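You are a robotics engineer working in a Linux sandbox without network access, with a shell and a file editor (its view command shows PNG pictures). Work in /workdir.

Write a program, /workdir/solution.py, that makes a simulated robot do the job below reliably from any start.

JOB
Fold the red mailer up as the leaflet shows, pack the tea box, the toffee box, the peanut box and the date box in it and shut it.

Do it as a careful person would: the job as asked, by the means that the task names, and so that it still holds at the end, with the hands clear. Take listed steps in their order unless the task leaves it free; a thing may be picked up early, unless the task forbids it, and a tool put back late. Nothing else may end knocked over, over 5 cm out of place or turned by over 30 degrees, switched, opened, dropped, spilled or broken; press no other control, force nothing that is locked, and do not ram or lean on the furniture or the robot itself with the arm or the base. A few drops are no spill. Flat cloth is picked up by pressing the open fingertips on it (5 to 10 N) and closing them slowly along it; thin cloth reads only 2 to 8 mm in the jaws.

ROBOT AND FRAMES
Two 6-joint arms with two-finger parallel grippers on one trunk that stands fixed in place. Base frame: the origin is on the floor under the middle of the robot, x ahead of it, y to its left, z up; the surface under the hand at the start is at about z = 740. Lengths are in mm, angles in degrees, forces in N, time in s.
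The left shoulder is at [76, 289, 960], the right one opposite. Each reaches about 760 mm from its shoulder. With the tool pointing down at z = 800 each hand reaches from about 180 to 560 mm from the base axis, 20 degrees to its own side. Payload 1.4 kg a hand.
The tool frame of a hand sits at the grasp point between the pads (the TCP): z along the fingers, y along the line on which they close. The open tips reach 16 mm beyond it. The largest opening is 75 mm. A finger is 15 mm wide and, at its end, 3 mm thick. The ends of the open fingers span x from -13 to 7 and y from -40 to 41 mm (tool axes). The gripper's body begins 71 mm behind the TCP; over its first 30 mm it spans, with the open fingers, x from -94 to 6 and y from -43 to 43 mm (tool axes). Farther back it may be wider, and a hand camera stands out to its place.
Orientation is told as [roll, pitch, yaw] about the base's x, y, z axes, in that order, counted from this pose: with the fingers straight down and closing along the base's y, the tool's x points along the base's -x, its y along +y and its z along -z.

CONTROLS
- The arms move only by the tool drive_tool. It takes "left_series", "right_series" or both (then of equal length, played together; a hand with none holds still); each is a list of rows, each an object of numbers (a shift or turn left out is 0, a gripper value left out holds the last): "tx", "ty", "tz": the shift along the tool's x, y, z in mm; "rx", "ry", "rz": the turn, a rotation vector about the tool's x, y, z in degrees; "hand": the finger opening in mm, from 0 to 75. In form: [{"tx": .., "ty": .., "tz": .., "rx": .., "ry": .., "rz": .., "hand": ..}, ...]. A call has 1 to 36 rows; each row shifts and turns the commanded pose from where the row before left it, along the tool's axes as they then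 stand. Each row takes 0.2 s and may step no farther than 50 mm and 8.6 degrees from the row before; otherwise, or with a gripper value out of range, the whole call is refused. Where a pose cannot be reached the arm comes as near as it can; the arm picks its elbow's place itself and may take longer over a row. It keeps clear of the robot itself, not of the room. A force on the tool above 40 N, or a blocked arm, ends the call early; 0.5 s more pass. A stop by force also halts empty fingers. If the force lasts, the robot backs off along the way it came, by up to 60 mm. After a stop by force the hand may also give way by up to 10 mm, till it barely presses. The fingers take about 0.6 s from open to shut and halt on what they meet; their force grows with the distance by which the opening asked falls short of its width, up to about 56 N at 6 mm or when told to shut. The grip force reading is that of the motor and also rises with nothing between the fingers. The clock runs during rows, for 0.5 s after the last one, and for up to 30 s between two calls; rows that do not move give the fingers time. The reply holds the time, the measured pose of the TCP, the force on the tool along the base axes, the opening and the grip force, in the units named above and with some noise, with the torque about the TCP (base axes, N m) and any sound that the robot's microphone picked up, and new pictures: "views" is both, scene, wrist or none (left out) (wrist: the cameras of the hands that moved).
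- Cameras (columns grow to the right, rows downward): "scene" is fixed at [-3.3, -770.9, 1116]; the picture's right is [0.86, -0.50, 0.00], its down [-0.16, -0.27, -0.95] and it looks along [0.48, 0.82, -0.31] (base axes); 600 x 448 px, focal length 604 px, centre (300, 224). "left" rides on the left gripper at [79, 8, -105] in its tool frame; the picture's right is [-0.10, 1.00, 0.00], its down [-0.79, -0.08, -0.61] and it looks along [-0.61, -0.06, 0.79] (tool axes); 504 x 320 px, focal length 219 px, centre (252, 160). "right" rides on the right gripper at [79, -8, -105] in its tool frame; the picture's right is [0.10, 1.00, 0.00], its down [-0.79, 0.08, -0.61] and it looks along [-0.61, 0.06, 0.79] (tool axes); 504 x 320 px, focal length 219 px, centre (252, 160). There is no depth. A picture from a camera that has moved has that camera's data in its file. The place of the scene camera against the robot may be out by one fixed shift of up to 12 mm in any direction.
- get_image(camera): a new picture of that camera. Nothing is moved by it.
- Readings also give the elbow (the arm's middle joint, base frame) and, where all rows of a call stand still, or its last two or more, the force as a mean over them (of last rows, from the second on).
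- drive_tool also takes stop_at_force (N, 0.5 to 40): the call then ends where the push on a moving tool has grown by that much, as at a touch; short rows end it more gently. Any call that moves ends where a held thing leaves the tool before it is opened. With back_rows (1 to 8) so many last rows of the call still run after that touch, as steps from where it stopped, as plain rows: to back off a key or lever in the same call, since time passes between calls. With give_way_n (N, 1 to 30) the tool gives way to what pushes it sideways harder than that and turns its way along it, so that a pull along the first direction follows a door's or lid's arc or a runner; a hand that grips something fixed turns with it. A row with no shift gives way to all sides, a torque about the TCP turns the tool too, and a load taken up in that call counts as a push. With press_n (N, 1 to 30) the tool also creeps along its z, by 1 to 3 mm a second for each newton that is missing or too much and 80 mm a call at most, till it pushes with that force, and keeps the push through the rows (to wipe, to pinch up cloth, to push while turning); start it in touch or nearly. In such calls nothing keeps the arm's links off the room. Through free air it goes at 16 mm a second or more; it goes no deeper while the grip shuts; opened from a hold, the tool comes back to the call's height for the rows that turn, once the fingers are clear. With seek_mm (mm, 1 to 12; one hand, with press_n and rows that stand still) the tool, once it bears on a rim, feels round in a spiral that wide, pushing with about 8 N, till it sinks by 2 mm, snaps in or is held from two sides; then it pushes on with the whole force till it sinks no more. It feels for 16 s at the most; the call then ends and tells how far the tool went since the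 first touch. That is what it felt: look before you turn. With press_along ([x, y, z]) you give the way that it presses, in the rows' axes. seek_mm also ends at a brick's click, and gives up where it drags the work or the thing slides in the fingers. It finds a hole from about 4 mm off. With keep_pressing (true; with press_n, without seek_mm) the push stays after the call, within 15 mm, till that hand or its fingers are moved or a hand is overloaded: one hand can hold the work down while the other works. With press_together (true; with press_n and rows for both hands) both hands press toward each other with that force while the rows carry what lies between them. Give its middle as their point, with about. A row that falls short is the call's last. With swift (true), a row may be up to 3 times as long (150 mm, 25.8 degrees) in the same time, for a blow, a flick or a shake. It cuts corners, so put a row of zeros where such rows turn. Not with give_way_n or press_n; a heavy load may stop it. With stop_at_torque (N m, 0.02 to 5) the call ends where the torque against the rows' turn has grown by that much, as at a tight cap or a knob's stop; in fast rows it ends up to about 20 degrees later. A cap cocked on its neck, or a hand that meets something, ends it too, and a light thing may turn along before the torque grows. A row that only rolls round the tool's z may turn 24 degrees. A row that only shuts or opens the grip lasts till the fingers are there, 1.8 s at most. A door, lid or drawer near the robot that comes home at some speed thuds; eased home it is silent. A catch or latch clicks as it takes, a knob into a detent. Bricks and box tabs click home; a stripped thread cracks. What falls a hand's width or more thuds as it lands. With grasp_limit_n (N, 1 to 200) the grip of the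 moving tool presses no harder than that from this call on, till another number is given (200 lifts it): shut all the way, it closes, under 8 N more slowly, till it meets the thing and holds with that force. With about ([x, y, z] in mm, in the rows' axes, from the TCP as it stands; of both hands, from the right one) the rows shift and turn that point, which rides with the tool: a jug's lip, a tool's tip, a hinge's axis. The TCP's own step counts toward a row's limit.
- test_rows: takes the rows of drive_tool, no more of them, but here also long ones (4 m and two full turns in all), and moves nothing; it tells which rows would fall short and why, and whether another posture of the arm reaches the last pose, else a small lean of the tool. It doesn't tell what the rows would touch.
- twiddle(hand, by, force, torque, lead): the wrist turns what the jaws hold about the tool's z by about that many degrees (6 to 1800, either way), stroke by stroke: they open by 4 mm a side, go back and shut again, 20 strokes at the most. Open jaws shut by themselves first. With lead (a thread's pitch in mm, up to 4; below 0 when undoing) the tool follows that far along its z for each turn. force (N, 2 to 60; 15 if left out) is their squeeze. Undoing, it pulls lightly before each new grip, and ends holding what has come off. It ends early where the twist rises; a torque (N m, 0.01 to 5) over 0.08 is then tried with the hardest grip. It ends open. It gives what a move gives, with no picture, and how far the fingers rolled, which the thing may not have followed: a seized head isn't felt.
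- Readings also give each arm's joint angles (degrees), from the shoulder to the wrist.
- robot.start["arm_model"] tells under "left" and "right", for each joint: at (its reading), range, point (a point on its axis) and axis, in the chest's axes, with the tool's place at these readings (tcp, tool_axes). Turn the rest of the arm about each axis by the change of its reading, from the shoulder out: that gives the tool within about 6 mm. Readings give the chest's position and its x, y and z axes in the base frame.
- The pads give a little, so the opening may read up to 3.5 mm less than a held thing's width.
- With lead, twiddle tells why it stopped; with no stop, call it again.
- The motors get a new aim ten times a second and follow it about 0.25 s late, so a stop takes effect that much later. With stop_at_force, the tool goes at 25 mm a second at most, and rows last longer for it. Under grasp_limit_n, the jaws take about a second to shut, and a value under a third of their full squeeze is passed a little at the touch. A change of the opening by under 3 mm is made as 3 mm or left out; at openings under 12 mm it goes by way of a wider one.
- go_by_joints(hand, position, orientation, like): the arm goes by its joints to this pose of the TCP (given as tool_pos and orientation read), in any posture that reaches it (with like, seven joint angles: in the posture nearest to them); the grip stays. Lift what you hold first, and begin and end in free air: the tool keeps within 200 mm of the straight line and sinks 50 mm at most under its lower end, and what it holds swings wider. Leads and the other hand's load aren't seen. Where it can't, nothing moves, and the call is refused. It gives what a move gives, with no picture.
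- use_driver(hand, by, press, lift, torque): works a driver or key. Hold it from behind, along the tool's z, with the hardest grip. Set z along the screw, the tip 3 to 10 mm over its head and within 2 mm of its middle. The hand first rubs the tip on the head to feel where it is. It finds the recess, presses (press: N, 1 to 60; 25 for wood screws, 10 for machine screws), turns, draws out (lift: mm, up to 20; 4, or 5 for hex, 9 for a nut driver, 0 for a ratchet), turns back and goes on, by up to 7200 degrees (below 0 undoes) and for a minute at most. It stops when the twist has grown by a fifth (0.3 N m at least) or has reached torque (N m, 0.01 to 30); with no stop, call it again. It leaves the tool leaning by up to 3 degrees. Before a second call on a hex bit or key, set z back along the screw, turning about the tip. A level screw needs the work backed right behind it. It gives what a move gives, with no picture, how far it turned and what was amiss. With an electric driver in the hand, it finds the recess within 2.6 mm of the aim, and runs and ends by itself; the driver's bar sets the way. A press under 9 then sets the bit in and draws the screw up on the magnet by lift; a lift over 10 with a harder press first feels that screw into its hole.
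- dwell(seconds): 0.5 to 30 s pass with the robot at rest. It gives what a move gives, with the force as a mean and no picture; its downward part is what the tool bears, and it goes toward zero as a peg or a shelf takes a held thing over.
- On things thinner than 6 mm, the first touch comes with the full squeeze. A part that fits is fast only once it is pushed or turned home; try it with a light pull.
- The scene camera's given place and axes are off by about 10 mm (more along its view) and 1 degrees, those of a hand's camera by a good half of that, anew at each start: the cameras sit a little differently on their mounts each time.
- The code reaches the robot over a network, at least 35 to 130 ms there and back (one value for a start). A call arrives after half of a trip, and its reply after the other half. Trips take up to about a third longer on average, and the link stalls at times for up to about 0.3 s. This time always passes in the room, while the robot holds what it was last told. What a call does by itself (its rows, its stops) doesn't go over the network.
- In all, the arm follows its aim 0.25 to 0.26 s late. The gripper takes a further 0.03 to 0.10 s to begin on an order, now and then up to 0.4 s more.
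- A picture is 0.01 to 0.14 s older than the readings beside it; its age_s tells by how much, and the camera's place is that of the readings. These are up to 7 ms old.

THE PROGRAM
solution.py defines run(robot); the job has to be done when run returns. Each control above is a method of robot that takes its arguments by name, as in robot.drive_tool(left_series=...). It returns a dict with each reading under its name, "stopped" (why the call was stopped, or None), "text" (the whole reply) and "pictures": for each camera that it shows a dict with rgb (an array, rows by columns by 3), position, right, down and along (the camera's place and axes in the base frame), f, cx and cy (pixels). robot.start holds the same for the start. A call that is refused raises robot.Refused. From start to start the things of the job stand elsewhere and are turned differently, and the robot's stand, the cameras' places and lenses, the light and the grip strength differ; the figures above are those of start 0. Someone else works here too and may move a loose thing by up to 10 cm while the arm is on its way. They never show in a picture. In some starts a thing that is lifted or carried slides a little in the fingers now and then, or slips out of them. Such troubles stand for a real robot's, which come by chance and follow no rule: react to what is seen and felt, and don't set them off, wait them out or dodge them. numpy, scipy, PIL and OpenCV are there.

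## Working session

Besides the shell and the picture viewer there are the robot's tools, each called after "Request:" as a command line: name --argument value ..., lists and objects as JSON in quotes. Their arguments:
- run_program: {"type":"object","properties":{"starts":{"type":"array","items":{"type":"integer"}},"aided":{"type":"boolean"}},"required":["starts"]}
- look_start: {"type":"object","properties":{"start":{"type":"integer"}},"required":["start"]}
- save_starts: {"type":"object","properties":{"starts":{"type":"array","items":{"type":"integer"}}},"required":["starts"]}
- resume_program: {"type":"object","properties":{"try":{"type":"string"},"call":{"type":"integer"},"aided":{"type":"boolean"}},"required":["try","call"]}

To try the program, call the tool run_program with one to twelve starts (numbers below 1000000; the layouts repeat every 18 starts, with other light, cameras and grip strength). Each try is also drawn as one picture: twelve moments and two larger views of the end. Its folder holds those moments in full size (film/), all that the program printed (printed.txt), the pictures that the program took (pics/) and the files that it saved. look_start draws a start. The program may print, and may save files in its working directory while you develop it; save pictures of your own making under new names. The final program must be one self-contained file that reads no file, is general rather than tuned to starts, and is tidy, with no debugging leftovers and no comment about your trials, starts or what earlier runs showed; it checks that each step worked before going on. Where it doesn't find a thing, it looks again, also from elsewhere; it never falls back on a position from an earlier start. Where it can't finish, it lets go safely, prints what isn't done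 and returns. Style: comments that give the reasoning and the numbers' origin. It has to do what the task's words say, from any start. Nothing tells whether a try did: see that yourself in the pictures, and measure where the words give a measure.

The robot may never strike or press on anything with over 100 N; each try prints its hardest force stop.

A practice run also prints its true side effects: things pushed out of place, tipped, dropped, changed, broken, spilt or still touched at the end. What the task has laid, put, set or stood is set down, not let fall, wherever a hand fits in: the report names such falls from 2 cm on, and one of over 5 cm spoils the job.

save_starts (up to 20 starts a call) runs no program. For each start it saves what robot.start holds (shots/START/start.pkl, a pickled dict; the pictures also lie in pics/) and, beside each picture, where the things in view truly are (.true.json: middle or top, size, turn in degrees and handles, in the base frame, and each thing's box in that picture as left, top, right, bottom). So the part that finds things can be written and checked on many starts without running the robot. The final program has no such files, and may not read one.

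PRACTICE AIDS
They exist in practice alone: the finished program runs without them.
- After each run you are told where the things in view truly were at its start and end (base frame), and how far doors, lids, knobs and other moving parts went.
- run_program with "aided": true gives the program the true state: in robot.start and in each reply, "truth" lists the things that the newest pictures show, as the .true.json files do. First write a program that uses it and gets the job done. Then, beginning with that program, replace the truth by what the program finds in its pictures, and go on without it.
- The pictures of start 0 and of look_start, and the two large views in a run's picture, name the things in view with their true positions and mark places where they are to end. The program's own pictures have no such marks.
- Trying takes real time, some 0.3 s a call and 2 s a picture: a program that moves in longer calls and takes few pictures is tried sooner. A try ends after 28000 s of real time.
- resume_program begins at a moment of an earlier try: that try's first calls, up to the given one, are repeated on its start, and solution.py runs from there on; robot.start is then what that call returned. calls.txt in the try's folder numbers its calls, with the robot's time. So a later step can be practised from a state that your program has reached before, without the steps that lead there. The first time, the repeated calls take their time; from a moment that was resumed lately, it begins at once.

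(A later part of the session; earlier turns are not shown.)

```bash
cd /workdir; cat src/6_folds.py
```

```text
# ------------------------------------------------------------------------------------------------------- the folds
# A crease is elastic for some 15 degrees, then yields at about 0.22 N m for 180 mm of its length, and springs back to
# about 0.6 x (the greatest angle - 20). So whatever is to stand square is first bent to some 150 degrees. The hands'
# leans are those that keep gripper, camera and wrist clear of the card, of the table and of each other.

class Hinge:
    """A crease through `point`; its plate reaches `outward` and folds toward `inward`."""

    def __init__(self, point, outward, inward=Z):
        self.point, self.outward, self.inward = vec(*point), outward, inward

    def turn(self, angle):
        return turn(np.cross(self.outward, self.inward) * angle)

    def at(self, angle, radius, y=0, behind=1.5):
        """A point `radius` from the crease and `behind` the middle of the card."""
        return self.point + self.turn(angle) @ (self.outward * radius - self.inward * behind) + y * Y

    def force(self, angle, folding, edgewise=0):
        return self.turn(angle) @ (folding * self.inward - edgewise * self.outward)


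FRONT, BACK, LID = Hinge((-51.5, 0, 1.5), -X), Hinge((51.5, 0, 1.5), X), Hinge((51.5, 0, 62.4), Z, -X)
WALL, LID_DEPTH = 60.3, 99.6
BESIDE = Way((-20, -195, 110), leaning(-10, -30, -130))         # from here a hand gets at all of its own side
ON_SIDE_WALL = Way((-8, 154, 3), pointing(heading(-103) * sin(28) - Z * cos(28), heading(-103)))


def pad_edge(axes, toward, opening):
    """The end of that finger's pad which faces `toward`."""
    return vec(7, -np.sign(axes[:, 1] @ toward) * opening / 2, 16)


def press(side, spot, opening=0, **meanwhile):
    """The holding hand presses the card on the table. Returns its waypoint for a given sideways force."""
    def holding(x=0, y=0):
        return spot.by(force=(x, y, -22))                       # friction from this outweighs the folding forces

    side.move(hold=[spot.by(z=100), spot.by(z=40), spot.by(z=10)], hold_grip=opening, **meanwhile)
    side.move(hold=[spot.by(z=-3), holding()], mm=10)
    return holding


def pinch(side, y, z, **meanwhile):
    """The holding hand pinches the upright front wall and pushes it down. Returns its waypoint as press does."""
    spot = Way((-51.5, y, z), leaning(0, 42, 90))

    def holding(x=0, y=0):
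        return spot.by(force=(x, y, -16))

    side.move(hold=[spot.by(0, 130, 110), spot.by(0, 60, 80), spot.by(0, 25, 42), spot], hold_grip=36, **meanwhile)
    side.move(hold=spot, hold_grip=0, grasp_limit_n=25, wait=4)
    if not 1 < side.rig.arms[side.other].opening < 8:
        raise Setback("the front wall isn't between the fingers")
    side.move(hold=holding())
    return holding


def unpinch(side, holding):
    spot = holding().by()
    side.move(hold=spot)
    side.move(hold_grip=30, wait=2)
    side.move(hold=[spot.by(0, 30, 45), spot.by(0, 130, 90)])
    side.bench.both(HOME)


def catch_edge(side, way, toward):
    """Set the pad on the table 8 mm short of a card's edge and slide it up to it. Returns how far off it was."""
    short = way.by(*(-8 * toward))
    side.move([short.by(z=8), short.by(z=2), short.by(z=-5)], mm=8)
    z = side.tip()[2]
    side.move([short.by(z=z, force=toward - 3 * Z), way.by(*(3 * toward + z * Z), force=2.5 * toward - 3 * Z)], mm=5)
    off = side.tip() - way.place
    return (off @ toward) * toward + max(off[2], -4) * Z        # lower only where the card overhangs the table


def under_front(angle, edgewise=0, folding=0):
    """The shut fingers' slanted back under the front wall's edge, which slides along it."""
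    return Way(FRONT.at(angle, WALL, -55) + (-3, 0, -14), leaning(-10, -30, -90), FRONT.force(angle, folding, edgewise))


def lift_front(side):
    """No finger gets under flat card, so a pad pushed against the edge lifts it by friction. That leaves a gap,
    through which the shut fingers raise it farther."""
    axes = turn(-12 * Y) @ reaching(90, 27)
    edge = Way((-111.8, -14, 0), axes, tip=pad_edge(axes, X, 30))
    holding = press(side, Way((-12, 10, 3), leaning(17, 32, 120)),
                    work=[edge.by(-8, -110, 110), edge.by(-8, -40, 60), edge.by(-8, 0, 30)], grip=30)
    off = catch_edge(side, edge, X)

    def at(angle, edgewise, folding=3.5, radius=WALL):
        return Way(off + FRONT.at(angle, radius, -14, 1), axes,
                   FRONT.force(angle, folding * min(1, angle / 12), edgewise), edge.tip)

    side.move(edge.by(*off, force=(8, 0, -2)), holding(-4), mm=6)
    side.move([at(angle, 8) for angle in range(5, 46, 8)], holding(-5), mm=6, wait=8)
    side.move([at(30, 6), at(22, 2, 0), at(22, 0, 0, 72)], holding(), mm=20)
    gap = under_front(15).by(*off).by(z=1.5)
    side.move(gap.by(-30, 0, 35), grip=0)
    side.move([gap.by(-16), gap.by(force=1.5 * X)], mm=12)
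    side.move([under_front(angle, np.interp(angle, (20, 70), (3, 1)), 3.5).carried(frame(origin=off))
               for angle in (25, 40, 55, 70, 84)], holding(-4), mm=8)
    side.move([under_front(60, 1, 1), under_front(36), under_front(36).by(-8, -30, 40)], holding(), mm=20)
    side.expect(front=(35, 0, 70))
    spot = holding().by()
    side.move(under_front(36).by(20, -120, 100), [spot, spot.by(z=5), spot.by(0, 30, 80)], mm=25)
    side.bench.both(HOME)


def lift_back(side):
    """Lift back wall and lid as one, by the slanted edge of the lid's wing: pushed toward the holding finger, that
    doesn't turn the blank. A first lift leaves a gap, and the second goes with the finger under the card."""
    inward = heading(160.4)
    low, high = turn(6 * heading(70.4)) @ reaching(70.4, 42), reaching(90, 45)
    edge = Way((196, -105, 0), low, tip=pad_edge(low, inward, 50))
    spot = Way((8, 20, 3), leaning(-17, 8, 90))
    to_holder = unit((spot.place - edge.place) * (1, 1, 0))
    holding = press(side, spot, work=[edge.by(-80, -80, 130), edge.by(0, -20, 60), edge.by(*(30 * Z - 8 * inward))], grip=50)
    off = catch_edge(side, edge, inward)

    def at(angle, edgewise=6, under=0, folding=1.7):
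        late = np.interp(angle, (25, 70), (0, 1))
        place = BACK.at(angle, 144.5 - 19.5 * late * bool(under), -105) - under * (1 - late) * Z
        axes = low @ turn(turn_vector(low.T @ high) * np.clip((angle - 10) / 85, 0, 1))
        return Way(off + place, axes, BACK.turn(angle) @ (edgewise * to_holder + folding * min(1, angle / 10) * Z), edge.tip)

    side.move(edge.by(*off, force=6 * to_holder - 2 * Z), holding(*(-3 * to_holder[:2])), mm=6)
    side.move([at(angle) for angle in (5, 15, 25, 34)], mm=14, wait=8)
    side.move([at(25), at(18), at(14).by(), at(14).by(*(-12 * inward))], holding(), mm=20)
    side.move([edge.by(*(off - 12 * inward + 3 * Z)), edge.by(*(off + 3 * Z), force=5 * to_holder)], mm=10)
    side.move([at(angle, np.interp(angle, (25, 70), (5, 0)), 14) for angle in (10, 25, 35, 45, 60, 75, 86, 97)], mm=12)
    side.rig.dwell(5)
    free = at(45, 0, 1, 0)
    side.move([at(80, 0, 1), at(60, 0, 1, 0), free, free.by(0, -60, 20)], mm=25)
    side.expect(back=(46, 0, 75))
    side.move(free.by(-20, -110, 40), [spot, spot.by(z=5), spot.by(-10, 10, 60), spot.by(-10, 60, 90)], mm=25)
    side.bench.both(HOME)


def leave_side_wall(side):
    side.move(BESIDE, [ON_SIDE_WALL, ON_SIDE_WALL.by(z=5), ON_SIDE_WALL.by(0, 20, 80)], mm=30)
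    side.bench.both(HOME)


def crease_back(side):
    """Fold the back wall far over the floor, pushing on the lid just above the wall, so that it comes back upright."""
    def axes(angle):
        share = np.clip((angle - 60) / 80, 0, 1)
        return leaning(-5 + 10 * share, -40 + 20 * share, -82 - 30 * share)

    def at(angle, folding=2, inboard=None, drag=0):
        inboard = np.clip((angle - 100) / 35, 0, 1) if inboard is None else inboard
        return Way(BACK.at(angle, 122 - 42 * inboard, -102 + 36 * inboard, 4), axes(angle),
                   BACK.force(angle, folding, drag) + drag * Y)

    def at_edge(angle, edgewise=3):
        return Way(BACK.at(angle, 148, -102) + (2, 0, -20), axes(angle), BACK.force(angle, 1.5, edgewise))

    now = min(side.angle('back'), 66)
    start = at_edge(now)
    press(side, ON_SIDE_WALL, 60, work=[start.by(-30, -110, 70), start.by(18, -45, 25), start.by(18)], grip=0)
    side.move([start.by(force=-2 * X), at_edge(max(now, 60)), at_edge(72, 2), at(90), at(102)], mm=14)
    side.move([at(angle, 2.5, drag=2) for angle in (115, 128, 138)], mm=9)
    side.move([at(148, 5), at(156, 7), at(158, 9)], mm=5)
    side.rig.dwell(5)
    free = at(72, 0, 0)
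    side.move([at(140), at(120, 1, .8, -1), at(100, .5, .3, -.5), at(88, 0, 0), free, free.by(0, -80, 20)], mm=20)
    side.expect(back=(86, 30, 110), lid=(8, -5, 30))
    leave_side_wall(side)


def crease_front(side):
    """Fold the front wall far over the floor, so that it comes back upright."""
    def at(angle, folding):
        share = np.clip((angle - 90) / 60, 0, 1)
        return Way(FRONT.at(angle, 47, -55, 4), leaning(-10 + 2 * share, -30 + 15 * share, -90 - 10 * share),
                   FRONT.force(angle, folding))

    now = min(side.angle('front'), 70)
    start = under_front(now)
    press(side, ON_SIDE_WALL, 60, work=[start.by(20, -110, 80), start.by(-14, -20, 35), start.by(-14)], grip=0)
    side.move([start.by(force=X), under_front(max(now, 65), 1, 2), under_front(80, 1, 3.5)], mm=12)
    side.move([at(angle, 4.5) for angle in (100, 115, 130)], mm=9)
    side.move([at(145, 8), at(155, 11), at(158, 14)], mm=5)
    side.rig.dwell(5)
    side.move([at(140, 4), at(120, 2), at(100, 1), at(72, 0), at(72, 0).by(-5, -60, 40)], mm=20)
    side.expect(front=(86, 20, 110))
    leave_side_wall(side)


def fold_ear(side, front):
    """Sweep an ear round to 150 degrees, low down, where the wall that bears it is stiff."""
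    hinge = Hinge((FRONT if front else BACK).at(82, 11.5, -90, 0), -Y, X if front else -X)
    leans = (((-22, -11, 10), (-35, -46, -42), (-85, -76, -80)) if front
             else ((2, -24, -43), (-43, -38, -46), (-195, -203, -214)))

    def at(angle, folding=1.8, behind=6):
        return Way(hinge.at(angle, 36, behind=behind), leaning(*(np.interp(angle, (0, 70, 150), lean) for lean in leans)),
                   hinge.force(angle, folding))

    start = at(0, 0, 24)
    side.move([BESIDE, start.by(0, -50, 45), start.by(0, -35, 5), start], grip=0)
    side.move([at(angle) for angle in (0, 20, 40, 60, 80, 100, 120, 135, 150)], mm=7)
    side.rig.dwell(3)
    side.move([at(130, 1), at(110, .5), at(90, 0), at(70, 0), at(70, 0).by(0, -40, 30)], mm=10)
    side.expect(**{'front_ear' if front else 'back_ear': (87, -20, 125)})


def straighten_walls(side):
    """Folding the ears leans their walls outward: push them upright again."""
    def front(angle, folding=0):
        return Way(FRONT.at(angle, 48, -70, 5), leaning(-10, -30, -90), FRONT.force(angle, folding))

    def back(angle, folding=0):
        return Way(BACK.at(angle, 122, -102, 4), leaning(0, -38, -90), BACK.force(angle, folding))

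    side.move([front(50).by(0, -80, 20), front(50), front(70), front(92, 1)], mm=20, grip=0)
    side.move([front(70), front(55), front(55).by(0, -110, 30)], mm=15)
    side.move([back(56).by(-60, -80), back(56).by(0, -70, 10), back(56).by(0, -40), back(56)])
    side.move([back(72), back(94, 1)], mm=20)
    side.move([back(78), back(66), back(66).by(0, -80, 10)], mm=15)
    side.expect(front=(86, 60, 105), back=(87, 60, 105), lid=(2, -10, 20))


def fold_ears(side):
    press(side, ON_SIDE_WALL, 60, work=BESIDE, grip=0)
    for name in ('back ear', 'front ear'):
        if side.angle(name) < 70:
            fold_ear(side, name == 'front ear')
    straighten_walls(side)
    leave_side_wall(side)


def on_inner_wall(outer, ridge, inner, radius, x, behind):
    """A point of the right inner wall for these hinge angles, and the directions along that wall and into it."""
    def along(angle):
        return vec(0, -cos(angle), sin(angle))

    total = outer + ridge + inner
    top = vec(x, -93.25, 1.5) + 61.15 * along(outer) + 6.7 * along(outer + ridge)
    return top + radius * along(total) - behind * along(total + 90), along(total), along(total + 90)


def fold_side(side):
    """Lift the side's edge, raise the outer wall, roll the inner wall over the ears and lock its tab in the floor."""
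    axes = turn(12 * X) @ reaching(0, 25)
    edge = Way((-24, -218, 0), axes, tip=pad_edge(axes, Y, 40))
    other_is_up = side.mailer.angles[side.other + ' outer'] > 45
    holding = pinch(side, *((36, 36) if other_is_up else (46, 34)), work=[BESIDE.by(y=-30), edge.by(0, -8, 30)], grip=40)
    off = catch_edge(side, edge, Y)

    def lifting(angle, edgewise, folding=2):
        place, along, into = on_inner_wall(0, angle / 2, angle / 2, 57, -24, 1)
        return Way(off + place, axes, folding * min(1, angle / 20) * into - edgewise * along, edge.tip)

    side.move(edge.by(*off, force=(0, 4.5, -2)), holding(0, -2), mm=6)
    side.move([lifting(angle, np.interp(angle, (5, 20), (4.5, 7))) for angle in (5, 10, 20, 30, 40, 50, 60)],
              holding(0, -4), mm=6, wait=3)
    side.move([lifting(45, 4), lifting(30, 1, 0), lifting(25, 0, 0).by(y=-15)], holding(), mm=8)
    off = off * (0, 0, 1)

    def at(outer, ridge, inner, radius, opening, folding, lean_y=-3, under=0, lean_x=-35, pull=0):
        """The finger nearer the tray's middle works the inner wall: by its back till that is level, then by its pad."""
        place, along, into = on_inner_wall(outer, ridge, inner, radius, -8, 2.5)
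        axes = leaning(lean_x, lean_y, 180)
        return Way(off + place + under * axes[:, 2], axes, folding * into + pull * along,
                   (7, opening / 2 + 2.5 * (ridge + inner < 90), 16))

    gap = at(0, 5, 15, 57, 0, 0, -45, 16, -20)
    side.move([gap.by(0, -30, 15), gap.by(0, -20), gap.by(0, 3, force=Y)], grip=0, mm=15)
    side.move([at(10, 8, 20, 57, 0, 1, -45, 16, -20), at(25, 10, 26, 50, 0, 1, -42, 16, -22),
               at(45, 12, 28, 30, 0, 1.2, -30, 0, -26), at(70, 12, 28, 18, 0, 1.5, -18, 0, -30),
               at(90, 12, 28, 14, 0, 2, -8)], mm=11)
    side.move(at(91, 16, 30, 14, 46, 2), grip=46, wait=3)       # the other finger goes outside the outer wall
    for ridge, inner, radius, opening, folding, lean, pull in (
            (30, 35, 22, 46, 3, -3, 1.5), (50, 38, 22, 46, 3, -3, 2), (70, 40, 22, 46, 3, -3, 2), (90, 40, 22, 46, 3, -3, 3),
            (100, 47, 26, 40, 3, 0, 3), (97, 60, 36, 34, 2, 3, 3), (96, 65, 46, 32, 1.8, 5, 3), (96, 65, 42, 32, 1.8, 5, -1)):
        side.move(at(90, ridge, inner, radius, opening, folding, lean, pull=pull), grip=opening, mm=6, grasp_limit_n=20)
    clicks = side.rig.clicks
    shut = at(90, 70, 110, 42, 10, 0, 5)
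    side.move(shut, grip=0, wait=5, mm=2)
    for lean in (9, 13, 17):                                    # rocking the shut jaws shears the inner wall down
        side.move(at(90, 70, 110, 42, 10, 0, lean, pull=8), wait=2)
    side.move(grip=0, grasp_limit_n=6, wait=4)
    side.move(at(90, 90, 90, 42, 30, 0, 10), grip=30, wait=3)
    side.move([shut.by(-35, -8, 60)], mm=20)
    side.expect(outer=(90, 0, 93), ridge=(84, 0, 96), inner=(96, 0, 120))
    side.mailer.angles.update({'front': 90, 'back': 89, side.plate('front ear'): 90, side.plate('back ear'): 90})
    side.move(Way((-40, -190, 120), leaning(-20, -20, -150)), grasp_limit_n=25)
    unpinch(side, holding)
    if side.rig.clicks == clicks:
        raise Setback(f"the {side.hand} wall's tab didn't click")


def crease_tuck(side):
    """Grip the tuck from the side and turn it over, with the lid leaning back so that only this crease yields."""
    def at(angle, lid=0, push=0):
        hinge = Hinge(LID.at(lid, LID_DEPTH, behind=0), Z, -X)
        return Way(hinge.at(angle + lid, 30, -52, 0), hinge.turn(angle + lid) @ reaching(90, 60), push * X)

    start = at(side.angle('tuck'), side.angle('lid') + side.angle('back') - 90)
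    holding = pinch(side, 36, 36, work=[start.by(-20, -140, 30), start.by(0, -90, 30), start.by(0, -45, 25), start], grip=40)
    side.move(start, grip=0, grasp_limit_n=35, wait=4)
    if not 1 < side.rig.arms[side.hand].opening < 8:
        raise Setback("the tuck isn't between the fingers")
    for angle, lid in ((25, 0), (50, -6), (80, -18), (110, -34)):
        side.move([at(angle - 12, lid * .75, 3), at(angle, lid, 3.5)], degrees=5, mm=8)
    side.rig.dwell(2)
    side.move([at(80, -15, 1), at(52)], mm=10)
    side.move(grip=30, wait=2)
    side.move([at(52).by(-20, -50, 16), at(52).by(-20, -130, 16)])
    side.expect(lid=(-4, -30, 30), tuck=(52, -10, 90))
    unpinch(side, holding)


def crease_wing(side):
    """Sweep the wing round with one finger, then squeeze it flat on the lid between both."""
    axes = reaching(90, 75)

    def at(angle, opening, folding=0, behind=2.5):
        hinge = Hinge((51.5 - 3.3 * folding * max(0, cos(angle)), -82, 110), -Y, -X)    # the lid gives 3.3 mm per N
        return Way(hinge.at(angle, 40, behind=behind), axes, hinge.force(angle, folding),
                   (2, -np.sign(axes[0, 1]) * (opening / 2 + 2.5 * (angle < 80)), 16))

    start, outside = at(0, 0, behind=20), Way((0, -220, 150), leaning(-5, -40, -90))
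    holding = pinch(side, 36, 36, work=[outside, start.by(0, -60, 10), start], grip=0)
    side.move([at(angle, 0, 3.5) for angle in (0, 12, 25, 40, 55)], mm=6)
    side.move(at(70, 62, 3), grip=62, wait=3)
    for angle, opening in ((90, 62), (110, 60), (130, 52), (145, 42)):
        side.move(at(angle, opening, 3), grip=opening, mm=6, grasp_limit_n=15)
    side.move(at(172, 8), grip=0, wait=10, mm=3)
    squeezed = side.rig.arms[side.hand].opening
    side.move(at(130, 50), grip=50, mm=5)
    side.move([at(110, 62), at(95, 62), at(80, 62), at(80, 62).by(y=-50)], grip=62, mm=8)
    side.expect(lid=(-3, -30, 30), wing=(91, 60, 130) if 4.5 < squeezed < 14 else (20, -10, 110), tuck=(50, 20, 80))
    side.move(outside)
    unpinch(side, holding)


def shut_lid(side):
    """Bend the tuck under with one finger, straddle lid and tuck, and swing them down so that the tuck enters behind
    the front wall. The wings, square to the lid, slide in along the side walls."""
    def at(lid, tuck, tilt, opening, force=(0, 0, 0)):
        """With a tuck angle the front finger is placed on the tuck, without one the rear finger on the lid."""
        axes = turn(-tilt * Y) @ leaning(0, -42, -90)
        front = -np.sign(axes[0, 1]) * opening / 2
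        if tuck is None:
            return Way(LID.at(lid, 67), axes, force, (7, -front, 16))
        return Way(Hinge(LID.at(lid, LID_DEPTH, behind=0), Z, -X).at(lid + tuck, 39), axes, force, (7, front, 16))

    start = at(side.angle('lid') + side.angle('back') - 90, side.angle('tuck'), 0, 60)
    side.move([start.by(0, -130, 25), start.by(6, -70, 20), start.by(6, 0, 16), start], HOME.by(y=-40).mirrored(), grip=60)
    for lid, tuck, tilt, opening, force in ((6, 65, 0, 60, (0, 0, -4)), (8, 85, 0, 60, (.3, 0, -4)),
                                            (8, 102, -5, 56, (.7, 0, -4.5)), (10, 120, -10, 50, (1, 0, -4.5))):
        side.move(at(lid, tuck, tilt, opening, force), grip=opening, mm=6, grasp_limit_n=20)
    side.move(at(12, None, -8, 38, -4.5 * Z), grip=38, mm=4, wait=3)
    for lid in (22, 32, 42, 50, 56):
        side.move(at(lid, None, lid - 20, 38, (-.3, 0, np.interp(lid, (20, 50), (-4.5, -3.2)))), mm=6)
    for lid, tilt, opening, push in ((63, 32, 38, 3), (70, 22, 38, 3), (77, 14, 50, 4), (85, 14, 56, 5),
                                     (90, 14, 56, 8), (90, 14, 56, 14)):
        side.move(at(lid, None, tilt, opening, -push * Z), grip=opening, mm=4)
    end = at(90, None, 14, 56)
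    side.move([end, end.by(z=10)], mm=4)
    side.move([end.by(z=60), end.by(0, -120, 100)])
    side.mailer.angles['tuck'] = 90
    side.expect(lid=(90, -10, 94), tuck=(90, 30, 110))
    side.bench.both(HOME)
```

```bash
cd /workdir; cat src/7_job.py; cat dev/hook.py; cat mk; cat s
```

```text
# --------------------------------------------------------------------------------------------------------- the job

class Job:
    """The steps in the leaflet's order. Each is repeated until the cameras show that it is done."""

    def __init__(self, robot):
        self.bench = Bench(robot)
        self.mailer, self.packer, self.calibrated = self.bench.mailer, None, False
        self.left, self.right = Side(self.bench, 'left'), Side(self.bench, 'right')

    def survey(self):
        self.bench.rig.find_commands()
        pictures = self.bench.survey(TOUR[2::2])
        packer = Packer(self.bench)
        for box in packer.boxes:
            packer.find(box, pictures)
        self.packer = packer

    def calibrate(self):
        self.bench.survey(TOUR)
        self.calibrated = True

    def in_place(self):
        return all(abs(self.mailer.pose[:2] - WORK_POSE[:2]) < 7) and abs(wrap(self.mailer.pose[2])) < 2.5

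    def with_box(self, action, boxes):
        """Do something with the nearest of these boxes; if that goes wrong, find it anew."""
        box = min(boxes, key=lambda box: box.pose[0])
        try:
            action(box)
        except Setback as setback:
            print(f'Looking for the {box.name} again: {setback}')
            self.bench.withdraw()
            self.packer.find(box)

    def steps(self):
        """(what, action, test that it is done, most tries)"""
        left, right, boxes = self.left, self.right, self.bench.boxes

        def fold(action, side):
            return lambda: (action(side), self.bench.look())

        def in_the_way():
            return [box for box in boxes if self.packer.in_the_way(box)]

        def loose():
            return [box for box in boxes if not box.lift]

        def ears_in(side):
            return lambda: min(side.angle('front ear'), side.angle('back ear')) > 70

        def locked(side):
            return lambda: side.angle('outer') > 84 and side.angle('ridge') + side.angle('inner') > 165

        def past(side, name, angle):
            return lambda: side.angle(name) > angle

        return [
            ('find the mailer and the boxes', self.survey, lambda: self.packer, 3),
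            ('make room', lambda: self.with_box(self.packer.set_aside, in_the_way()), lambda: not in_the_way(), 12),
            ('lay the blank straight', fold(Bench.slide_blank, self.bench), self.in_place, 8),
            ('calibrate the arms', self.calibrate, lambda: self.calibrated, 3),
            ('lift the front wall', fold(lift_front, right), past(right, 'front', 24), 3),
            ('lift the back wall', fold(lift_back, right), past(right, 'back', 32), 3),
            ('stand the back wall up', fold(crease_back, right), past(right, 'back', 78), 3),
            ('stand the front wall up', fold(crease_front, right), past(right, 'front', 78), 3),
            ('fold the right ears in', fold(fold_ears, right), ears_in(right), 3),
            ('fold the left ears in', fold(fold_ears, left), ears_in(left), 3),
            ('roll and lock the left wall', fold(fold_side, left), locked(left), 1),
            ('roll and lock the right wall', fold(fold_side, right), locked(right), 1),
            ('pack the four boxes', lambda: self.with_box(self.packer.pack, loose()), lambda: not loose(), 12),
            ('fold the tuck in', fold(crease_tuck, right), past(right, 'tuck', 35), 3),
            ('fold the right wing in', fold(crease_wing, right), past(right, 'wing', 80), 3),
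            ('fold the left wing in', fold(crease_wing, left), past(left, 'wing', 80), 3),
            ('shut the lid', fold(shut_lid, left), past(left, 'lid', 86), 1)]

    def achieve(self, what, action, done, tries):
        for _ in range(tries):
            if done():
                return
            try:
                action()
            except Setback as setback:
                print(f'Trying to {what}: {setback}')
                self.bench.withdraw()
                if self.packer:
                    self.bench.look()
        if not done():
            raise GiveUp(f"it didn't work in {tries} tries")


def run(robot):
    job = Job(robot)
    steps = job.steps()
    for number, step in enumerate(steps):
        try:
            job.achieve(*step)
        except (GiveUp, Setback) as reason:
            print(f'Giving up: {reason}. Not done: ' + '; '.join(what for what, *_ in steps[number:]) + '.')
            return
    print('The mailer is folded, packed and shut.')


# ===================== development hook =====================
import sys as _sys, pickle as _pk, traceback as _tb, time as _time, copy as _copy
np.set_printoptions(precision=1, suppress=True, linewidth=200)
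_N = {'front wall': 'front', 'back wall': 'back', 'lid': 'lid', 'tuck flap': 'tuck'}
for _s in SIGN:
    _N.update({f'{_s} front ear': f'{_s} front ear', f'{_s} back ear': f'{_s} back ear', f'{_s} outer wall': f'{_s} outer', f'{_s} wall top': f'{_s} ridge', f'{_s} inner wall': f'{_s} inner', f'{_s} lid wing': f'{_s} wing'})
def _ab(n): return n[:3].upper() if ' ' not in n else ''.join(w[0] for w in n.split()).upper()
def _v(a): return '(' + ','.join(f'{x:.0f}' for x in a) + ')'
def _state(job):
    b = job.bench
    return _copy.deepcopy(dict(job={k: v for k, v in job.__dict__.items() if k not in ('bench', 'mailer', 'packer', 'left', 'right', 'rig')},
        bench={k: v for k, v in b.__dict__.items() if k not in ('rig', 'mailer', 'boxes')}, rig={k: v for k, v in b.rig.__dict__.items() if k != 'robot'},
        packer=job.packer and {k: v for k, v in job.packer.__dict__.items() if k not in ('bench', 'rig', 'mailer', 'boxes')},
        things=[{k: v for k, v in t.__dict__.items() if k not in ('chart', 'rim', 'rim_plate', 'rim_way', 'spots', 'spot_plate', 'plates', 'moves', 'colour', 'thickness')} for t in (b.mailer, *b.boxes)]))
def _load(job, s):
    b = job.bench; s = _copy.deepcopy(s); job.__dict__.update(s['job']); b.__dict__.update(s['bench'])
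    for h, a in s['rig'].pop('arms').items(): b.rig.arms[h].__dict__.update(a.__dict__)
    b.rig.__dict__.update(s['rig'])
    for t, d in zip((b.mailer, *b.boxes), s['things']): t.__dict__.update(d)
    if s['packer']: job.packer = Packer(b); job.packer.__dict__.update(s['packer'])
def _enc(o):
    if isinstance(o, (Arm, Way)): return {'__c': type(o).__name__, **_enc(o.__dict__)}
    if isinstance(o, dict): return {k: _enc(v) for k, v in o.items() if not callable(v)}
    if isinstance(o, list): return [_enc(v) for v in o]
    return o
def _dec(o):
    if isinstance(o, dict):
        d = {k: _dec(v) for k, v in o.items()}
        if '__c' in d: x = object.__new__(globals()[d.pop('__c')]); x.__dict__.update(d); return x
        return d
    return [_dec(v) for v in o] if isinstance(o, list) else o
class _Spy:
    def __init__(s, robot):
        s.robot, s.start, s.Refused, s.n, s.T, s.A, s.shown, s.pics, s.age = robot, robot.start, robot.Refused, 0, {}, {}, {}, [], {}
        s.note(robot.start)
    def note(s, r):
        T = {t['name'].replace('red mailer ', ''): t for t in r.get('truth') or []}; s.T.update(T); s.clock = r.get('clock') or s.__dict__.get('clock', 0)
        for k, t in T.items():
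            if k in _N: s.A[_N[k]] = t['now']; s.age[_N[k]] = s.n
        m = T.get('red mailer')
        if m:
            for key, sg, kids in (('back', 1, ('lid', 'left back ear', 'right back ear')), ('front', -1, ('left front ear', 'right front ear'))):
                P = [np.array(T[k]['pivot']) - m['centre'] for k in kids if k in T]
                if key + ' wall' not in T and P: p = P[0] if key == 'back' and 'lid' in T else np.mean(P, 0); s.A[key] = atan2(p[2], sg * (p @ heading(m['yaw'] + 90)) - 51.5); s.age[key] = s.n
    def pose(s, name='red mailer'):
        m = s.T.get(name)
        return vec(*m['centre'][:2], wrap(m['yaw'] + 90)) if m else vec(0, 0, 0)
    def __getattr__(s, name):
        def f(**kw):
            s.n += 1; r = getattr(s.robot, name)(**kw); s.note(r)
            for k, p in (r.get('pictures') or {}).items(): s.pics.append((k, p))
            return r
        return f
def _where():
    return [f'{f.name}:{f.lineno}' for f in _tb.extract_stack() if f.name not in ('move', 'call', '_call', '_where', 'dwell', 'both', '_look', '_seen', '<lambda>')][-1]
_C = {}
_call0, _look0, _seen0, _ach0, _survey0, _run0 = Rig.call, Bench.look, Packer.seen, Job.achieve, Bench.survey, run
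def _call(self, control, **kw):
    r = _call0(self, control, **kw); spy, B = self.robot, inverse(_C['job'].mailer.base); out = ''
    for h, arm in self.arms.items():
        if h + '_series' in kw:
            w = arm.way(arm.motors, arm.goal.tip); s = SIGN[h]; W = 1 / (FRICTION_LAG * STIFFNESS)
            J = np.array([np.cross(l[:3, :3] @ a, w.place - l[:3, 3]) for l, a in zip(arm.links(arm.motors), (-s * Z, Y, Y, Y, -s * X, -s * Z))])
            F = np.linalg.lstsq(J * W[:, None], (arm.aim - arm.motors) * STIFFNESS * W, rcond=None)[0]
            out += f' {h[0]}{_v(carry(B, w.place))}F{_v(B[:3, :3] @ F)}o{arm.opening:.0f}'
    now = {_ab(k): round(v) for k, v in spy.A.items()}; now['M'] = _v(spy.pose()); now['tilt'] = spy.T.get('red mailer', {}).get('tilt', 0)
    ch = {k: v for k, v in now.items() if (v != spy.shown.get(k) if k == 'M' else abs(v - spy.shown.get(k, 0)) > 1)}; spy.shown.update(ch)
    print(f'  .{spy.n}', _where() + out, *[f'{k}={v}' for k, v in sorted(ch.items())], r.get('heard') or '', r['stopped'] or '')
    return r
def _keep(kind, before, args):
    spy = _C['spy']
    pics = [(k, {**p, 'rgb': cv2.imencode('.png', np.ascontiguousarray(p['rgb']), [cv2.IMWRITE_PNG_COMPRESSION, 1])[1]}) for k, p in spy.pics]; spy.pics = []
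    with open('looks.pkl', 'ab') as f: _pk.dump(dict(kind=kind, n=spy.n, state=_enc(before), pics=pics, T=spy.T, A=spy.A, age=spy.age, args=args, step=_C.get('step')), f)
def _look(self, *a, **kw):
    spy, before, unsure, t = self.rig.robot, _state(_C['job']), list(self.unsure), _time.process_time(); spy.pics = []
    try: return _look0(self, *a, **kw)
    finally:
        A = self.mailer.angles; fresh = {k for k in A if spy.age.get(k, -9) > spy.n - 4}
        print(f' look {spy.n} {_v(self.mailer.pose)} d{_v(wrap(self.mailer.pose - spy.pose() - getattr(self, "gauge", 0)))} s{self.support:.2f}', *[f'{_ab(k)}={A[k]:.0f}/{spy.A.get(k, 0):.0f}{"" if k in fresh else "?"}' for k in A if k in unsure or (k in fresh and abs(A[k] - spy.A[k]) > 8)], f'{_time.process_time() - t:.1f}s')
        _keep('look', before, (a, kw))
        if CHEAT: A.update({k: v for k, v in spy.A.items() if k in fresh or (k in unsure and 'ridge' not in k and spy.age[k] > spy.n - 12)})
def _seen(self, box, pictures, reach, *a, **kw):
    spy, before = self.rig.robot, _state(_C['job']); r = _seen0(self, box, pictures, reach, *a, **kw); d = box.pose - spy.pose(box.name) - self.bench.gauge; d[2] = wrap(d[2], 180); t = spy.T.get(box.name, {})
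    print(f'  seen {spy.n} {box.name[:3]} {r} {_v(box.pose)} d{_v(d)} z{t.get("centre", [0] * 3)[2] - 749:.0f} {t.get("tilt") or ""}'); _keep('seen', before, (box.name, reach)); return r
def _survey(self, *a):
    before = _state(_C['job'])
    try: return _survey0(self, *a)
    finally:
        self.gauge = wrap(self.mailer.pose - self.rig.robot.pose()); print(f' survey {_v(self.mailer.pose)} gauge{_v(self.gauge)} misfit {getattr(self, "misfit", 0):.2f}'); _keep('survey', before, ())
class _Stop(BaseException): pass
def _achieve(self, what, *a):
    spy = _C['spy']; _C['job'] = self; _C['step'] = what
    if _C.get('resume'):
        if _C['resume'][0] != what: return
        _, spy.n, s = _C.pop('resume'); _load(self, _dec(s))
    _C['marks'].append((what, spy.n, _enc(_state(self)))); _pk.dump(_C['marks'], open('marks.pkl', 'wb'))
    print(f'== {what} #{spy.n} t{spy.clock:.0f}')
    if STOP and STOP in what: raise _Stop
    return _ach0(self, what, *a)
Rig.call, Bench.look, Packer.seen, Job.achieve, Bench.survey = _call, _look, _seen, _achieve, _survey
def run(robot):
    old = _sys.stdout; _sys.stdout = open('out.txt', 'w', buffering=1); _C.update(spy=_Spy(robot), marks=[])
    if RESUME: _C['resume'] = [m for m in _pk.load(open(f'/workdir/runs/{RESUME[0]}/marks.pkl', 'rb')) if RESUME[1] in m[0]][0]
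    try: _run0(_C['spy'])
    except _Stop: pass
    except Exception as e: print('EXC', repr(e), [f'{f.name}:{f.lineno}' for f in _tb.extract_tb(e.__traceback__)[1:]])
    finally: print(f'== end #{_C["spy"].n} t{_C["spy"].clock:.0f} cpu{_time.process_time():.0f}'); _sys.stdout = old
#!/usr/bin/env python3
"""mk [final] [cheat] [stop=..] [resume=folder:step]"""
import sys,glob,pickle,os
os.chdir('/workdir'); o=dict((a.split('=')+[True])[:2] for a in sys.argv[1:])
s=''.join(open(f).read() for f in sorted(glob.glob('src/[0-9]_*.py')))
if 'final' not in o:
    R=o.get('resume') and o['resume'].split(':')
    s+=f"CHEAT,STOP,RESUME={'cheat' in o},{o.get('stop')!r},{R!r}\n"+open('dev/hook.py').read()
    if R: print([m[:2] for m in pickle.load(open(f'runs/{R[0]}/marks.pkl','rb')) if R[1] in m[0]][0])
open('solution.py','w').write(s); compile(s,'solution.py','exec')
#!/usr/bin/env python3
"""s [run]: compact summary of a multi-start run"""
import sys,glob,re
D=sorted(glob.glob('/workdir/runs/*')); n=sys.argv[1] if len(sys.argv)>1 and sys.argv[1][0]!='-' else D[-1].split('/')[-1][:3]
for d in D:
    if not d.split('/')[-1].startswith(n): continue
    out='\n### '+d.split('/')[-1]
    for l in open(d+'/out.txt'):
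        l=l.rstrip()
        if l.startswith('  .') or (l.startswith('  seen') and '-b' not in sys.argv): continue
        if l.startswith('=='): w=l.split(); out+='\n'+(''.join(x[0] for x in w[1:-2])+w[-2] if w[1]!='end' else l); continue
        l=re.sub(r' look \d+ \S+| [\d.]+s$','',l); out+=' |'+l.strip()[:150]
    print(out if '-l' in sys.argv else out[1:].replace('\n',' '))
```

```bash
cd /workdir; sed -n '/== lay the blank/,$p' runs/046_start1/out.txt | cut -c1-200 | head -90
```

```text
== lay the blank straight #112 t151
  .113 slide_blank:858 l(137,-15,10)F(0,0,2)o28 r(-60,18,12)F(0,1,3)o38  
  .114 slide_blank:859 l(77,-56,4)F(-3,-2,-2)o0 r(-25,111,4)F(5,1,-9)o0 M=(467,-34,107)  
  .115 slide_blank:859 l(51,-67,4)F(-3,-2,-7)o0 r(-1,120,4)F(2,1,-5)o0 M=(466,-42,98)  
  .116 slide_blank:860 l(48,-71,75)F(-0,-0,-1)o0 r(-4,122,74)F(0,0,0)o0  
  .117 slide_blank:864 l(141,107,205)F(-0,-0,-0)o75 r(-152,-86,205)F(-0,0,2)o75  
 look 120 (453,-46,98) d(-2,0,0) s0.99 0.4s
  .121 slide_blank:858 l(133,30,11)F(-0,0,0)o8 r(-61,-26,13)F(-0,1,3)o8  
  .122 slide_blank:859 l(139,-14,4)F(-2,-5,-8)o0 r(-38,67,3)F(2,3,-6)o0 M=(442,-41,79)  
  .123 slide_blank:859 l(135,-22,4)F(-2,-4,-9)o0 r(-34,76,3)F(1,3,-5)o0 M=(441,-43,76)  
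  .124 slide_blank:860 l(131,-30,73)F(1,0,1)o0 r(-37,74,74)F(0,1,1)o0 M=(442,-43,76)  
  .125 slide_blank:864 l(103,143,205)F(0,-0,-0)o75 r(-117,-128,204)F(-0,-0,0)o75  
 look 128 (429,-47,76) d(-1,0,1) s0.98 0.4s
  .129 slide_blank:858 l(121,55,10)F(0,0,1)o0 r(-48,-53,13)F(-0,0,1)o0  
  .130 slide_blank:859 l(142,9,4)F(0,-3,-7)o0 r(-54,26,4)F(-1,3,-4)o0 M=(425,-34,59)  
  .131 slide_blank:860 l(143,7,74)F(0,-1,-1)o0 r(-55,25,76)F(0,-0,-1)o0 M=(424,-34,59)  
  .132 slide_blank:864 l(75,160,206)F(-0,-0,-0)o75 r(-91,-150,208)F(-0,0,1)o75  
 look 135 (413,-38,60) d(0,-0,1) s0.97 0.5s
  .136 slide_blank:858 l(88,88,10)F(-0,1,2)o15 r(-13,-87,11)F(-1,0,1)o15  
  .137 slide_blank:859 l(136,21,4)F(3,-3,-3)o0 r(-59,6,3)F(0,-3,1)o0 M=(406,-21,27)  
  .138 slide_blank:859 l(151,-6,4)F(1,-3,-7)o0 r(-51,-12,3)F(1,-1,-4)o0 M=(427,-20,24)  
  .139 slide_blank:860 l(149,-8,75)F(0,-0,-1)o0 r(-50,-9,76)F(-0,0,1)o0  
  .140 slide_blank:864 l(-9,176,205)F(0,-0,-1)o75 r(-12,-176,208)F(-0,0,2)o75  
 look 143 (416,-25,24) d(0,-0,1) s0.98 0.5s
  .144 slide_blank:858 l(57,100,9)F(-1,1,3)o18 r(12,-98,10)F(-1,0,3)o18  
  .145 slide_blank:859 l(98,92,4)F(3,-2,-9)o0 r(-23,-73,3)F(2,-1,-4)o0 FRO=2 M=(421,-5,7)  
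  .146 slide_blank:860 l(98,90,74)F(0,-0,-1)o0 r(-23,-70,74)F(-1,-0,1)o0 FRO=0  
  .147 slide_blank:864 l(-10,178,204)F(-0,-0,1)o75 r(-12,-176,207)F(-0,0,2)o75 BAC=-2  
 look 150 (411,-8,7) d(1,1,1) s0.99 0.2s
  .151 slide_blank:858 l(41,102,10)F(-0,-0,1)o4 r(28,-100,12)F(-1,-0,2)o6 BAC=0  
  .152 slide_blank:859 l(59,105,4)F(2,-1,-5)o0 r(20,-98,3)F(1,0,-4)o0 M=(423,1,2)  
  .153 slide_blank:860 l(55,103,73)F(0,-0,-0)o0 r(17,-95,75)F(-1,-0,2)o0  
  .154 slide_blank:864 l(-9,177,205)F(0,-0,-0)o75 r(-11,-175,205)F(-0,-0,2)o75  
 look 157 (413,-3,2) d(1,0,0) s0.98 0.2s
== calibrate the arms #157 t250
  .158 survey:821 l(-9,176,205)F(-0,-0,-0)o75 r(-11,-175,205)F(-0,0,3)o75  
  .162 survey:831 l(10,162,89)F(0,0,-1)o75 r(-10,-157,89)F(-0,0,1)o75  
  .165 survey:831 l(121,157,109)F(1,-1,-1)o75 r(98,-164,110)F(-0,-0,1)o75  
  .168 survey:831 l(-1,134,121)F(1,-2,-3)o75 r(-19,-126,120)F(-1,-1,1)o75  
  .171 survey:831 l(12,173,130)F(-0,-0,-1)o75 r(-13,-168,129)F(1,-0,4)o75  
  .174 survey:831 l(-52,118,110)F(1,-1,-1)o75 r(-69,-104,110)F(-1,-0,2)o75  
  .177 survey:831 l(9,123,90)F(-0,-1,-1)o75 r(-10,-118,90)F(-0,-1,1)o75  
  .180 survey:831 l(-33,146,70)F(0,-0,0)o75 r(-48,-134,71)F(-0,-0,0)o75  
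  .183 survey:831 l(-10,154,149)F(-0,-0,0)o75 r(-30,-146,151)F(-0,-0,1)o75  
  .186 survey:833 l(3,177,204)F(0,0,-2)o75 r(-22,-171,207)F(-0,-0,0)o75  
 survey (411,-1,2) gauge(-12,-2,-0) misfit 0.67
== lift the front wall #187 t274
  .188 press:1112 l(-13,11,11)F(-0,-0,-1)o0 r(-122,-13,30)F(-0,-1,2)o30  
  .189 press:1113 l(-13,14,-2)F(-0,-1,-22)o0  
  .190 catch_edge:1143 r(-121,-14,-0)F(1,2,-4)o30  
  .191 catch_edge:1145 r(-109,-17,1)F(3,1,-4)o30  
  .192 lift_front:1168 l(-18,13,-2)F(-4,0,-21)o0 r(-106,-18,2)F(7,0,-1)o31  
  .193 lift_front:1169 l(-19,13,-2)F(-5,0,-21)o0 r(-44,-11,63)F(-0,-1,1)o30  
  .194 lift_front:1170 l(-13,14,-1)F(-0,-1,-22)o0 r(-118,-15,30)F(-1,-1,2)o30  
  .195 lift_front:1172 r(-141,-55,40)F(-0,-1,1)o17  
  .196 lift_front:1173 r(-101,-53,9)F(-0,-0,1)o0  
  .197 lift_front:1174 l(-18,13,-2)F(-4,0,-20)o0 r(-35,-53,61)F(-1,-1,1)o0  
  .198 lift_front:1176 l(-13,15,-1)F(-0,-1,-22)o0 r(-112,-87,64)F(0,0,-1)o0  
  .199 lift_front:1179 l(-11,40,81)F(-0,-0,-1)o0 r(-86,-175,122)F(-1,-1,3)o0  
  .200 lift_front:1180 l(-10,176,205)F(0,-0,-0)o74 r(-11,-176,206)F(-0,0,2)o75 BAC=2 FRO=2  
 look 203 (411,-1,2) d(1,1,0) s0.98 FRO=1/2 0.3s
  .204 press:1112 l(-12,12,13)F(-0,-0,-1)o28 r(-122,-14,30)F(-0,-1,1)o30 BAC=0  
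  .205 press:1113 l(-8,16,-2)F(-1,-1,-22)o0 M=(421,-1,2)  
  .206 catch_edge:1143 r(-122,-15,-1)F(1,2,-4)o30  
  .207 catch_edge:1145 r(-119,-17,-1)F(4,1,-6)o30  
  .208 lift_front:1168 l(-13,15,-2)F(-4,-0,-21)o0 r(-109,-18,1)F(6,0,0)o30 FRO=0 M=(421,0,2)  
  .209 lift_front:1169 l(-14,15,-2)F(-5,-0,-21)o0 r(-53,-11,60)F(-1,-1,1)o30  
  .210 lift_front:1170 l(-8,16,-1)F(-1,-1,-22)o0 r(-126,-14,29)F(-0,-0,1)o30  
  .211 lift_front:1172 r(-154,-56,38)F(-0,-1,2)o0  
  .212 lift_front:1173 r(-111,-52,8)F(-0,-0,0)o0  
  .213 lift_front:1174 l(-13,15,-2)F(-4,-0,-21)o0 r(-45,-52,58)F(-1,-1,2)o0  
  .214 lift_front:1176 l(-9,15,-1)F(-0,-0,-21)o0 r(-113,-85,62)F(-0,-1,1)o0  
  .215 lift_front:1179 l(-11,41,81)F(-0,-0,-1)o0 r(-85,-176,123)F(-0,-0,1)o0 M=(421,-1,2)  
  .216 lift_front:1180 l(-9,177,204)F(-0,-0,1)o75 r(-12,-176,205)F(-0,0,1)o75  
 look 219 (409,-2,2) d(1,1,0) s0.98 FRO=0/0 0.3s
  .220 press:1112 l(-11,13,12)F(-1,-1,-1)o27 r(-119,-16,31)F(-0,0,-0)o32  
  .221 press:1113 l(-10,15,-1)F(-0,-0,-21)o0 M=(419,-2,3)  
  .222 catch_edge:1143 r(-120,-15,-0)F(1,2,-4)o29  
  .223 catch_edge:1145 r(-112,-19,-0)F(3,0,-3)o29  
  .224 lift_front:1168 l(-13,15,-1)F(-4,-0,-21)o0 r(-110,-19,1)F(8,1,-3)o30  
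  .225 lift_front:1169 l(-15,16,-2)F(-5,-0,-21)o0 r(-46,-11,62)F(-0,-1,1)o29  
  .226 lift_front:1170 l(-10,16,-1)F(-1,-1,-22)o0 r(-120,-15,28)F(-0,-0,1)o29  
  .227 lift_front:1172 r(-145,-55,40)F(0,0,-1)o14  
  .228 lift_front:1173 r(-104,-53,8)F(0,-0,0)o0  
  .229 lift_front:1174 l(-14,15,-2)F(-4,-1,-22)o0 r(-38,-53,58)F(-1,-1,2)o0  
  .230 lift_front:1176 l(-9,17,-1)F(-1,-1,-23)o0 r(-113,-86,65)F(1,1,-2)o0  
  .231 lift_front:1179 l(-12,43,80)F(-0,-1,-1)o0 r(-85,-174,124)F(0,-0,0)o0  
  .232 lift_front:1180 l(-9,176,203)F(-0,-0,1)o75 r(-12,-176,206)F(-0,0,2)o75 BAC=2 FRO=2  
 look 235 (407,-4,2) d(-0,0,-0) s0.98 FRO=-0/2 0.3s
Giving up: it didn't work in 3 tries. Not done: lift the front wall; lift the back wall; stand the back wall up; stand the front wall up; fold the right ears in; fold the left ears in; roll and lock t
```

```bash
cd /workdir; ls runs | tail -14; grep -n "def front_lift" -A45 dev/steps.py | cut -c1-220
```

```text
041_start17
042_start17
043_start17
044_start17
045_start0
045_start12
045_start14
045_start17
045_start2
045_start9
046_start0
046_start1
046_start11
046_start17
32:def front_lift(b):
33-    H=Way((-12,10,3),ori(17,32,120)); e=dirn(0); op=30; y=-14
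34-    R=ry(-12)@lean(90,27,xdir=-90); tip=padtip(R,e,op); w=Way((-111.8,y,0),R,tip=tip)
35-    push=hold(b,'left',H,right=w.by(-8,0,30),grip={'right':op})
36-    d=engage(b,'right',w,e)
37-    at=lambda a,N,Ft=3.5,r=60.3: Way(d+FW.pt(a,r,Y(y),1),R,FW.F(a,N,Ft*min(1,a/12)),tip,{'FW':a})
38-    b.move(right=[w.by(*d,F=V(8,0,-2))],left=push(-4),mm=6)
39-    b.move(right=[at(a,8) for a in range(5,46,8)],left=push(-5),mm=6,wait=8); b.st('right','up')
40-    b.move(right=[at(30,6),at(22,2,0),at(22,0,0,72)],left=push(),mm=20); b.st('right','set')
41-    s=fedge(d,15,0,0); s.p[2]=max(s.p[2],d[2]+3)
42-    b.move(right=s.by(-30,0,35),grip={'right':0}); b.move(right=[s.by(-16),s.by(F=(1.5,0,0))],mm=12); b.st('right','under')
43-    for seg in ((25,40),(55,70,84)):
44-        b.move(right=[fedge(d,a,np.interp(a,[20,70],[3,1]),3.5) for a in seg],left=push(-4),mm=8); b.st('right',seg[-1])
45-    w=fedge(d,36,0,0); b.move(right=[fedge(d,60,1,1),w,w.by(-8,-30,40,A={})],left=push(),mm=20); b.st('right','free','FW')
46-    letgo(b,'left',H,(0,10,40)); b.fix(); return d
47-def fedge(d,a,N,Ft):
48-    return Way(d+FW.pt(a,60.3,Y(-55))+V(-3,0,-14),ori(-10,-30,-90),FW.F(a,N,Ft),A={'FW':a})
49-def front_crease(b,d,a0):
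50-    S=Side(b,'right')
51-    at=lambda a,Ft=3.5: Way(d+FW.pt(a,47,Y(-55),4),ori(*[np.interp(a,[90,150],c) for c in ((-10,-8),(-30,-15),(-90,-100))]),FW.F(a,0,Ft),A={'FW':min(a,155)})
52-    s=fedge(d,a0,0,0)
53-    S.move([s.by(20,-90,60,A={}),s.by(-14,-20,30,A={}),s.by(-14,A={})],grip=0)
54-    S.move([s.by(F=(1,0,0)),fedge(d,65,1,2),fedge(d,80,1,3.5)],mm=12); S.st('edge')
55-    for seg in ((100,115),(130,)): S.move([at(a,4.5) for a in seg],mm=10); S.st(seg[-1])
56-    for a,F in ((145,8),(155,11),(158,14)): S.move(at(a,F),mm=8); S.st(F,'FW')
57-    b.call('dwell',seconds=5); S.st('held','FW')
58-    w=at(72,0); S.move([at(140,4),at(120,2),at(100,1),w,w.by(-5,-60,40,A={})],mm=20); S.st('free','FW'); b.fix()
59-def back_lift(b):
60-    H=Way((8,20,3),ori(-17,8,90)); e=dirn(160.4); k=dirn(70.4); op=50
61-    R0_=Rv(k*6)@lean(70.4,42,xdir=250.4); R90=lean(90,45,xdir=-90)
62-    tip=padtip(R0_,e,op); E=V(196,-105,0); w=Way(E,R0_,tip=tip); toH=unit((H.p-E)*[1,1,0])
63-    b.move(left=H.by(z=70),right=Way((-20,-170,120),R90,tip=tip))
64-    push=hold(b,'left',H,right=w.by(*(-8*e)[:2],30),grip={'right':op})
65-    d=engage(b,'right',w,e)
66-    def at(a,N=6,under=0,Ft=1.7):
67-        G=BW.G(a); r=np.interp(a,[25,70],[144.5,125]) if under else 144.5
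68-        return Way(d+BW.pt(a,r,Y(-105))-Z*under*np.interp(a,[25,70],[1,0]),slerp(R0_,R90,np.clip((a-10)/85,0,1)),G@(N*toH+Z*Ft*min(1,a/10)),tip,{'BW':a})
69-    b.move(right=[w.by(*d,F=6*toH+V(0,0,-2))],left=push(*(-3*toH)[:2]),mm=6)
70-    b.move(right=[at(a) for a in (5,15,25,34)],mm=14,wait=8); b.st('right','first')
71-    b.move(right=[at(a) for a in (25,18)]+[at(14).by(),at(14).by(*(-12*e))],left=push(),mm=20); b.st('right','set')
72-    b.move(right=[w.by(*(d-12*e+3*Z)),w.by(*(d+3*Z),F=5*toH)],mm=10); b.st('right','again')
73-    for seg in ((10,25,35),(45,60),(75,86,97)):
74-        b.move(right=[at(a,np.interp(a,[25,70],[5,0]),14) for a in seg],mm=14); b.st('right',seg[-1])
75-    b.call('dwell',seconds=5)
76-    w=at(45,0,1,0)
77-    b.move(right=[at(80,0,1),at(60,0,1,0),w,w.by(0,-60,20,A={})],mm=25); b.st('right','free')
```

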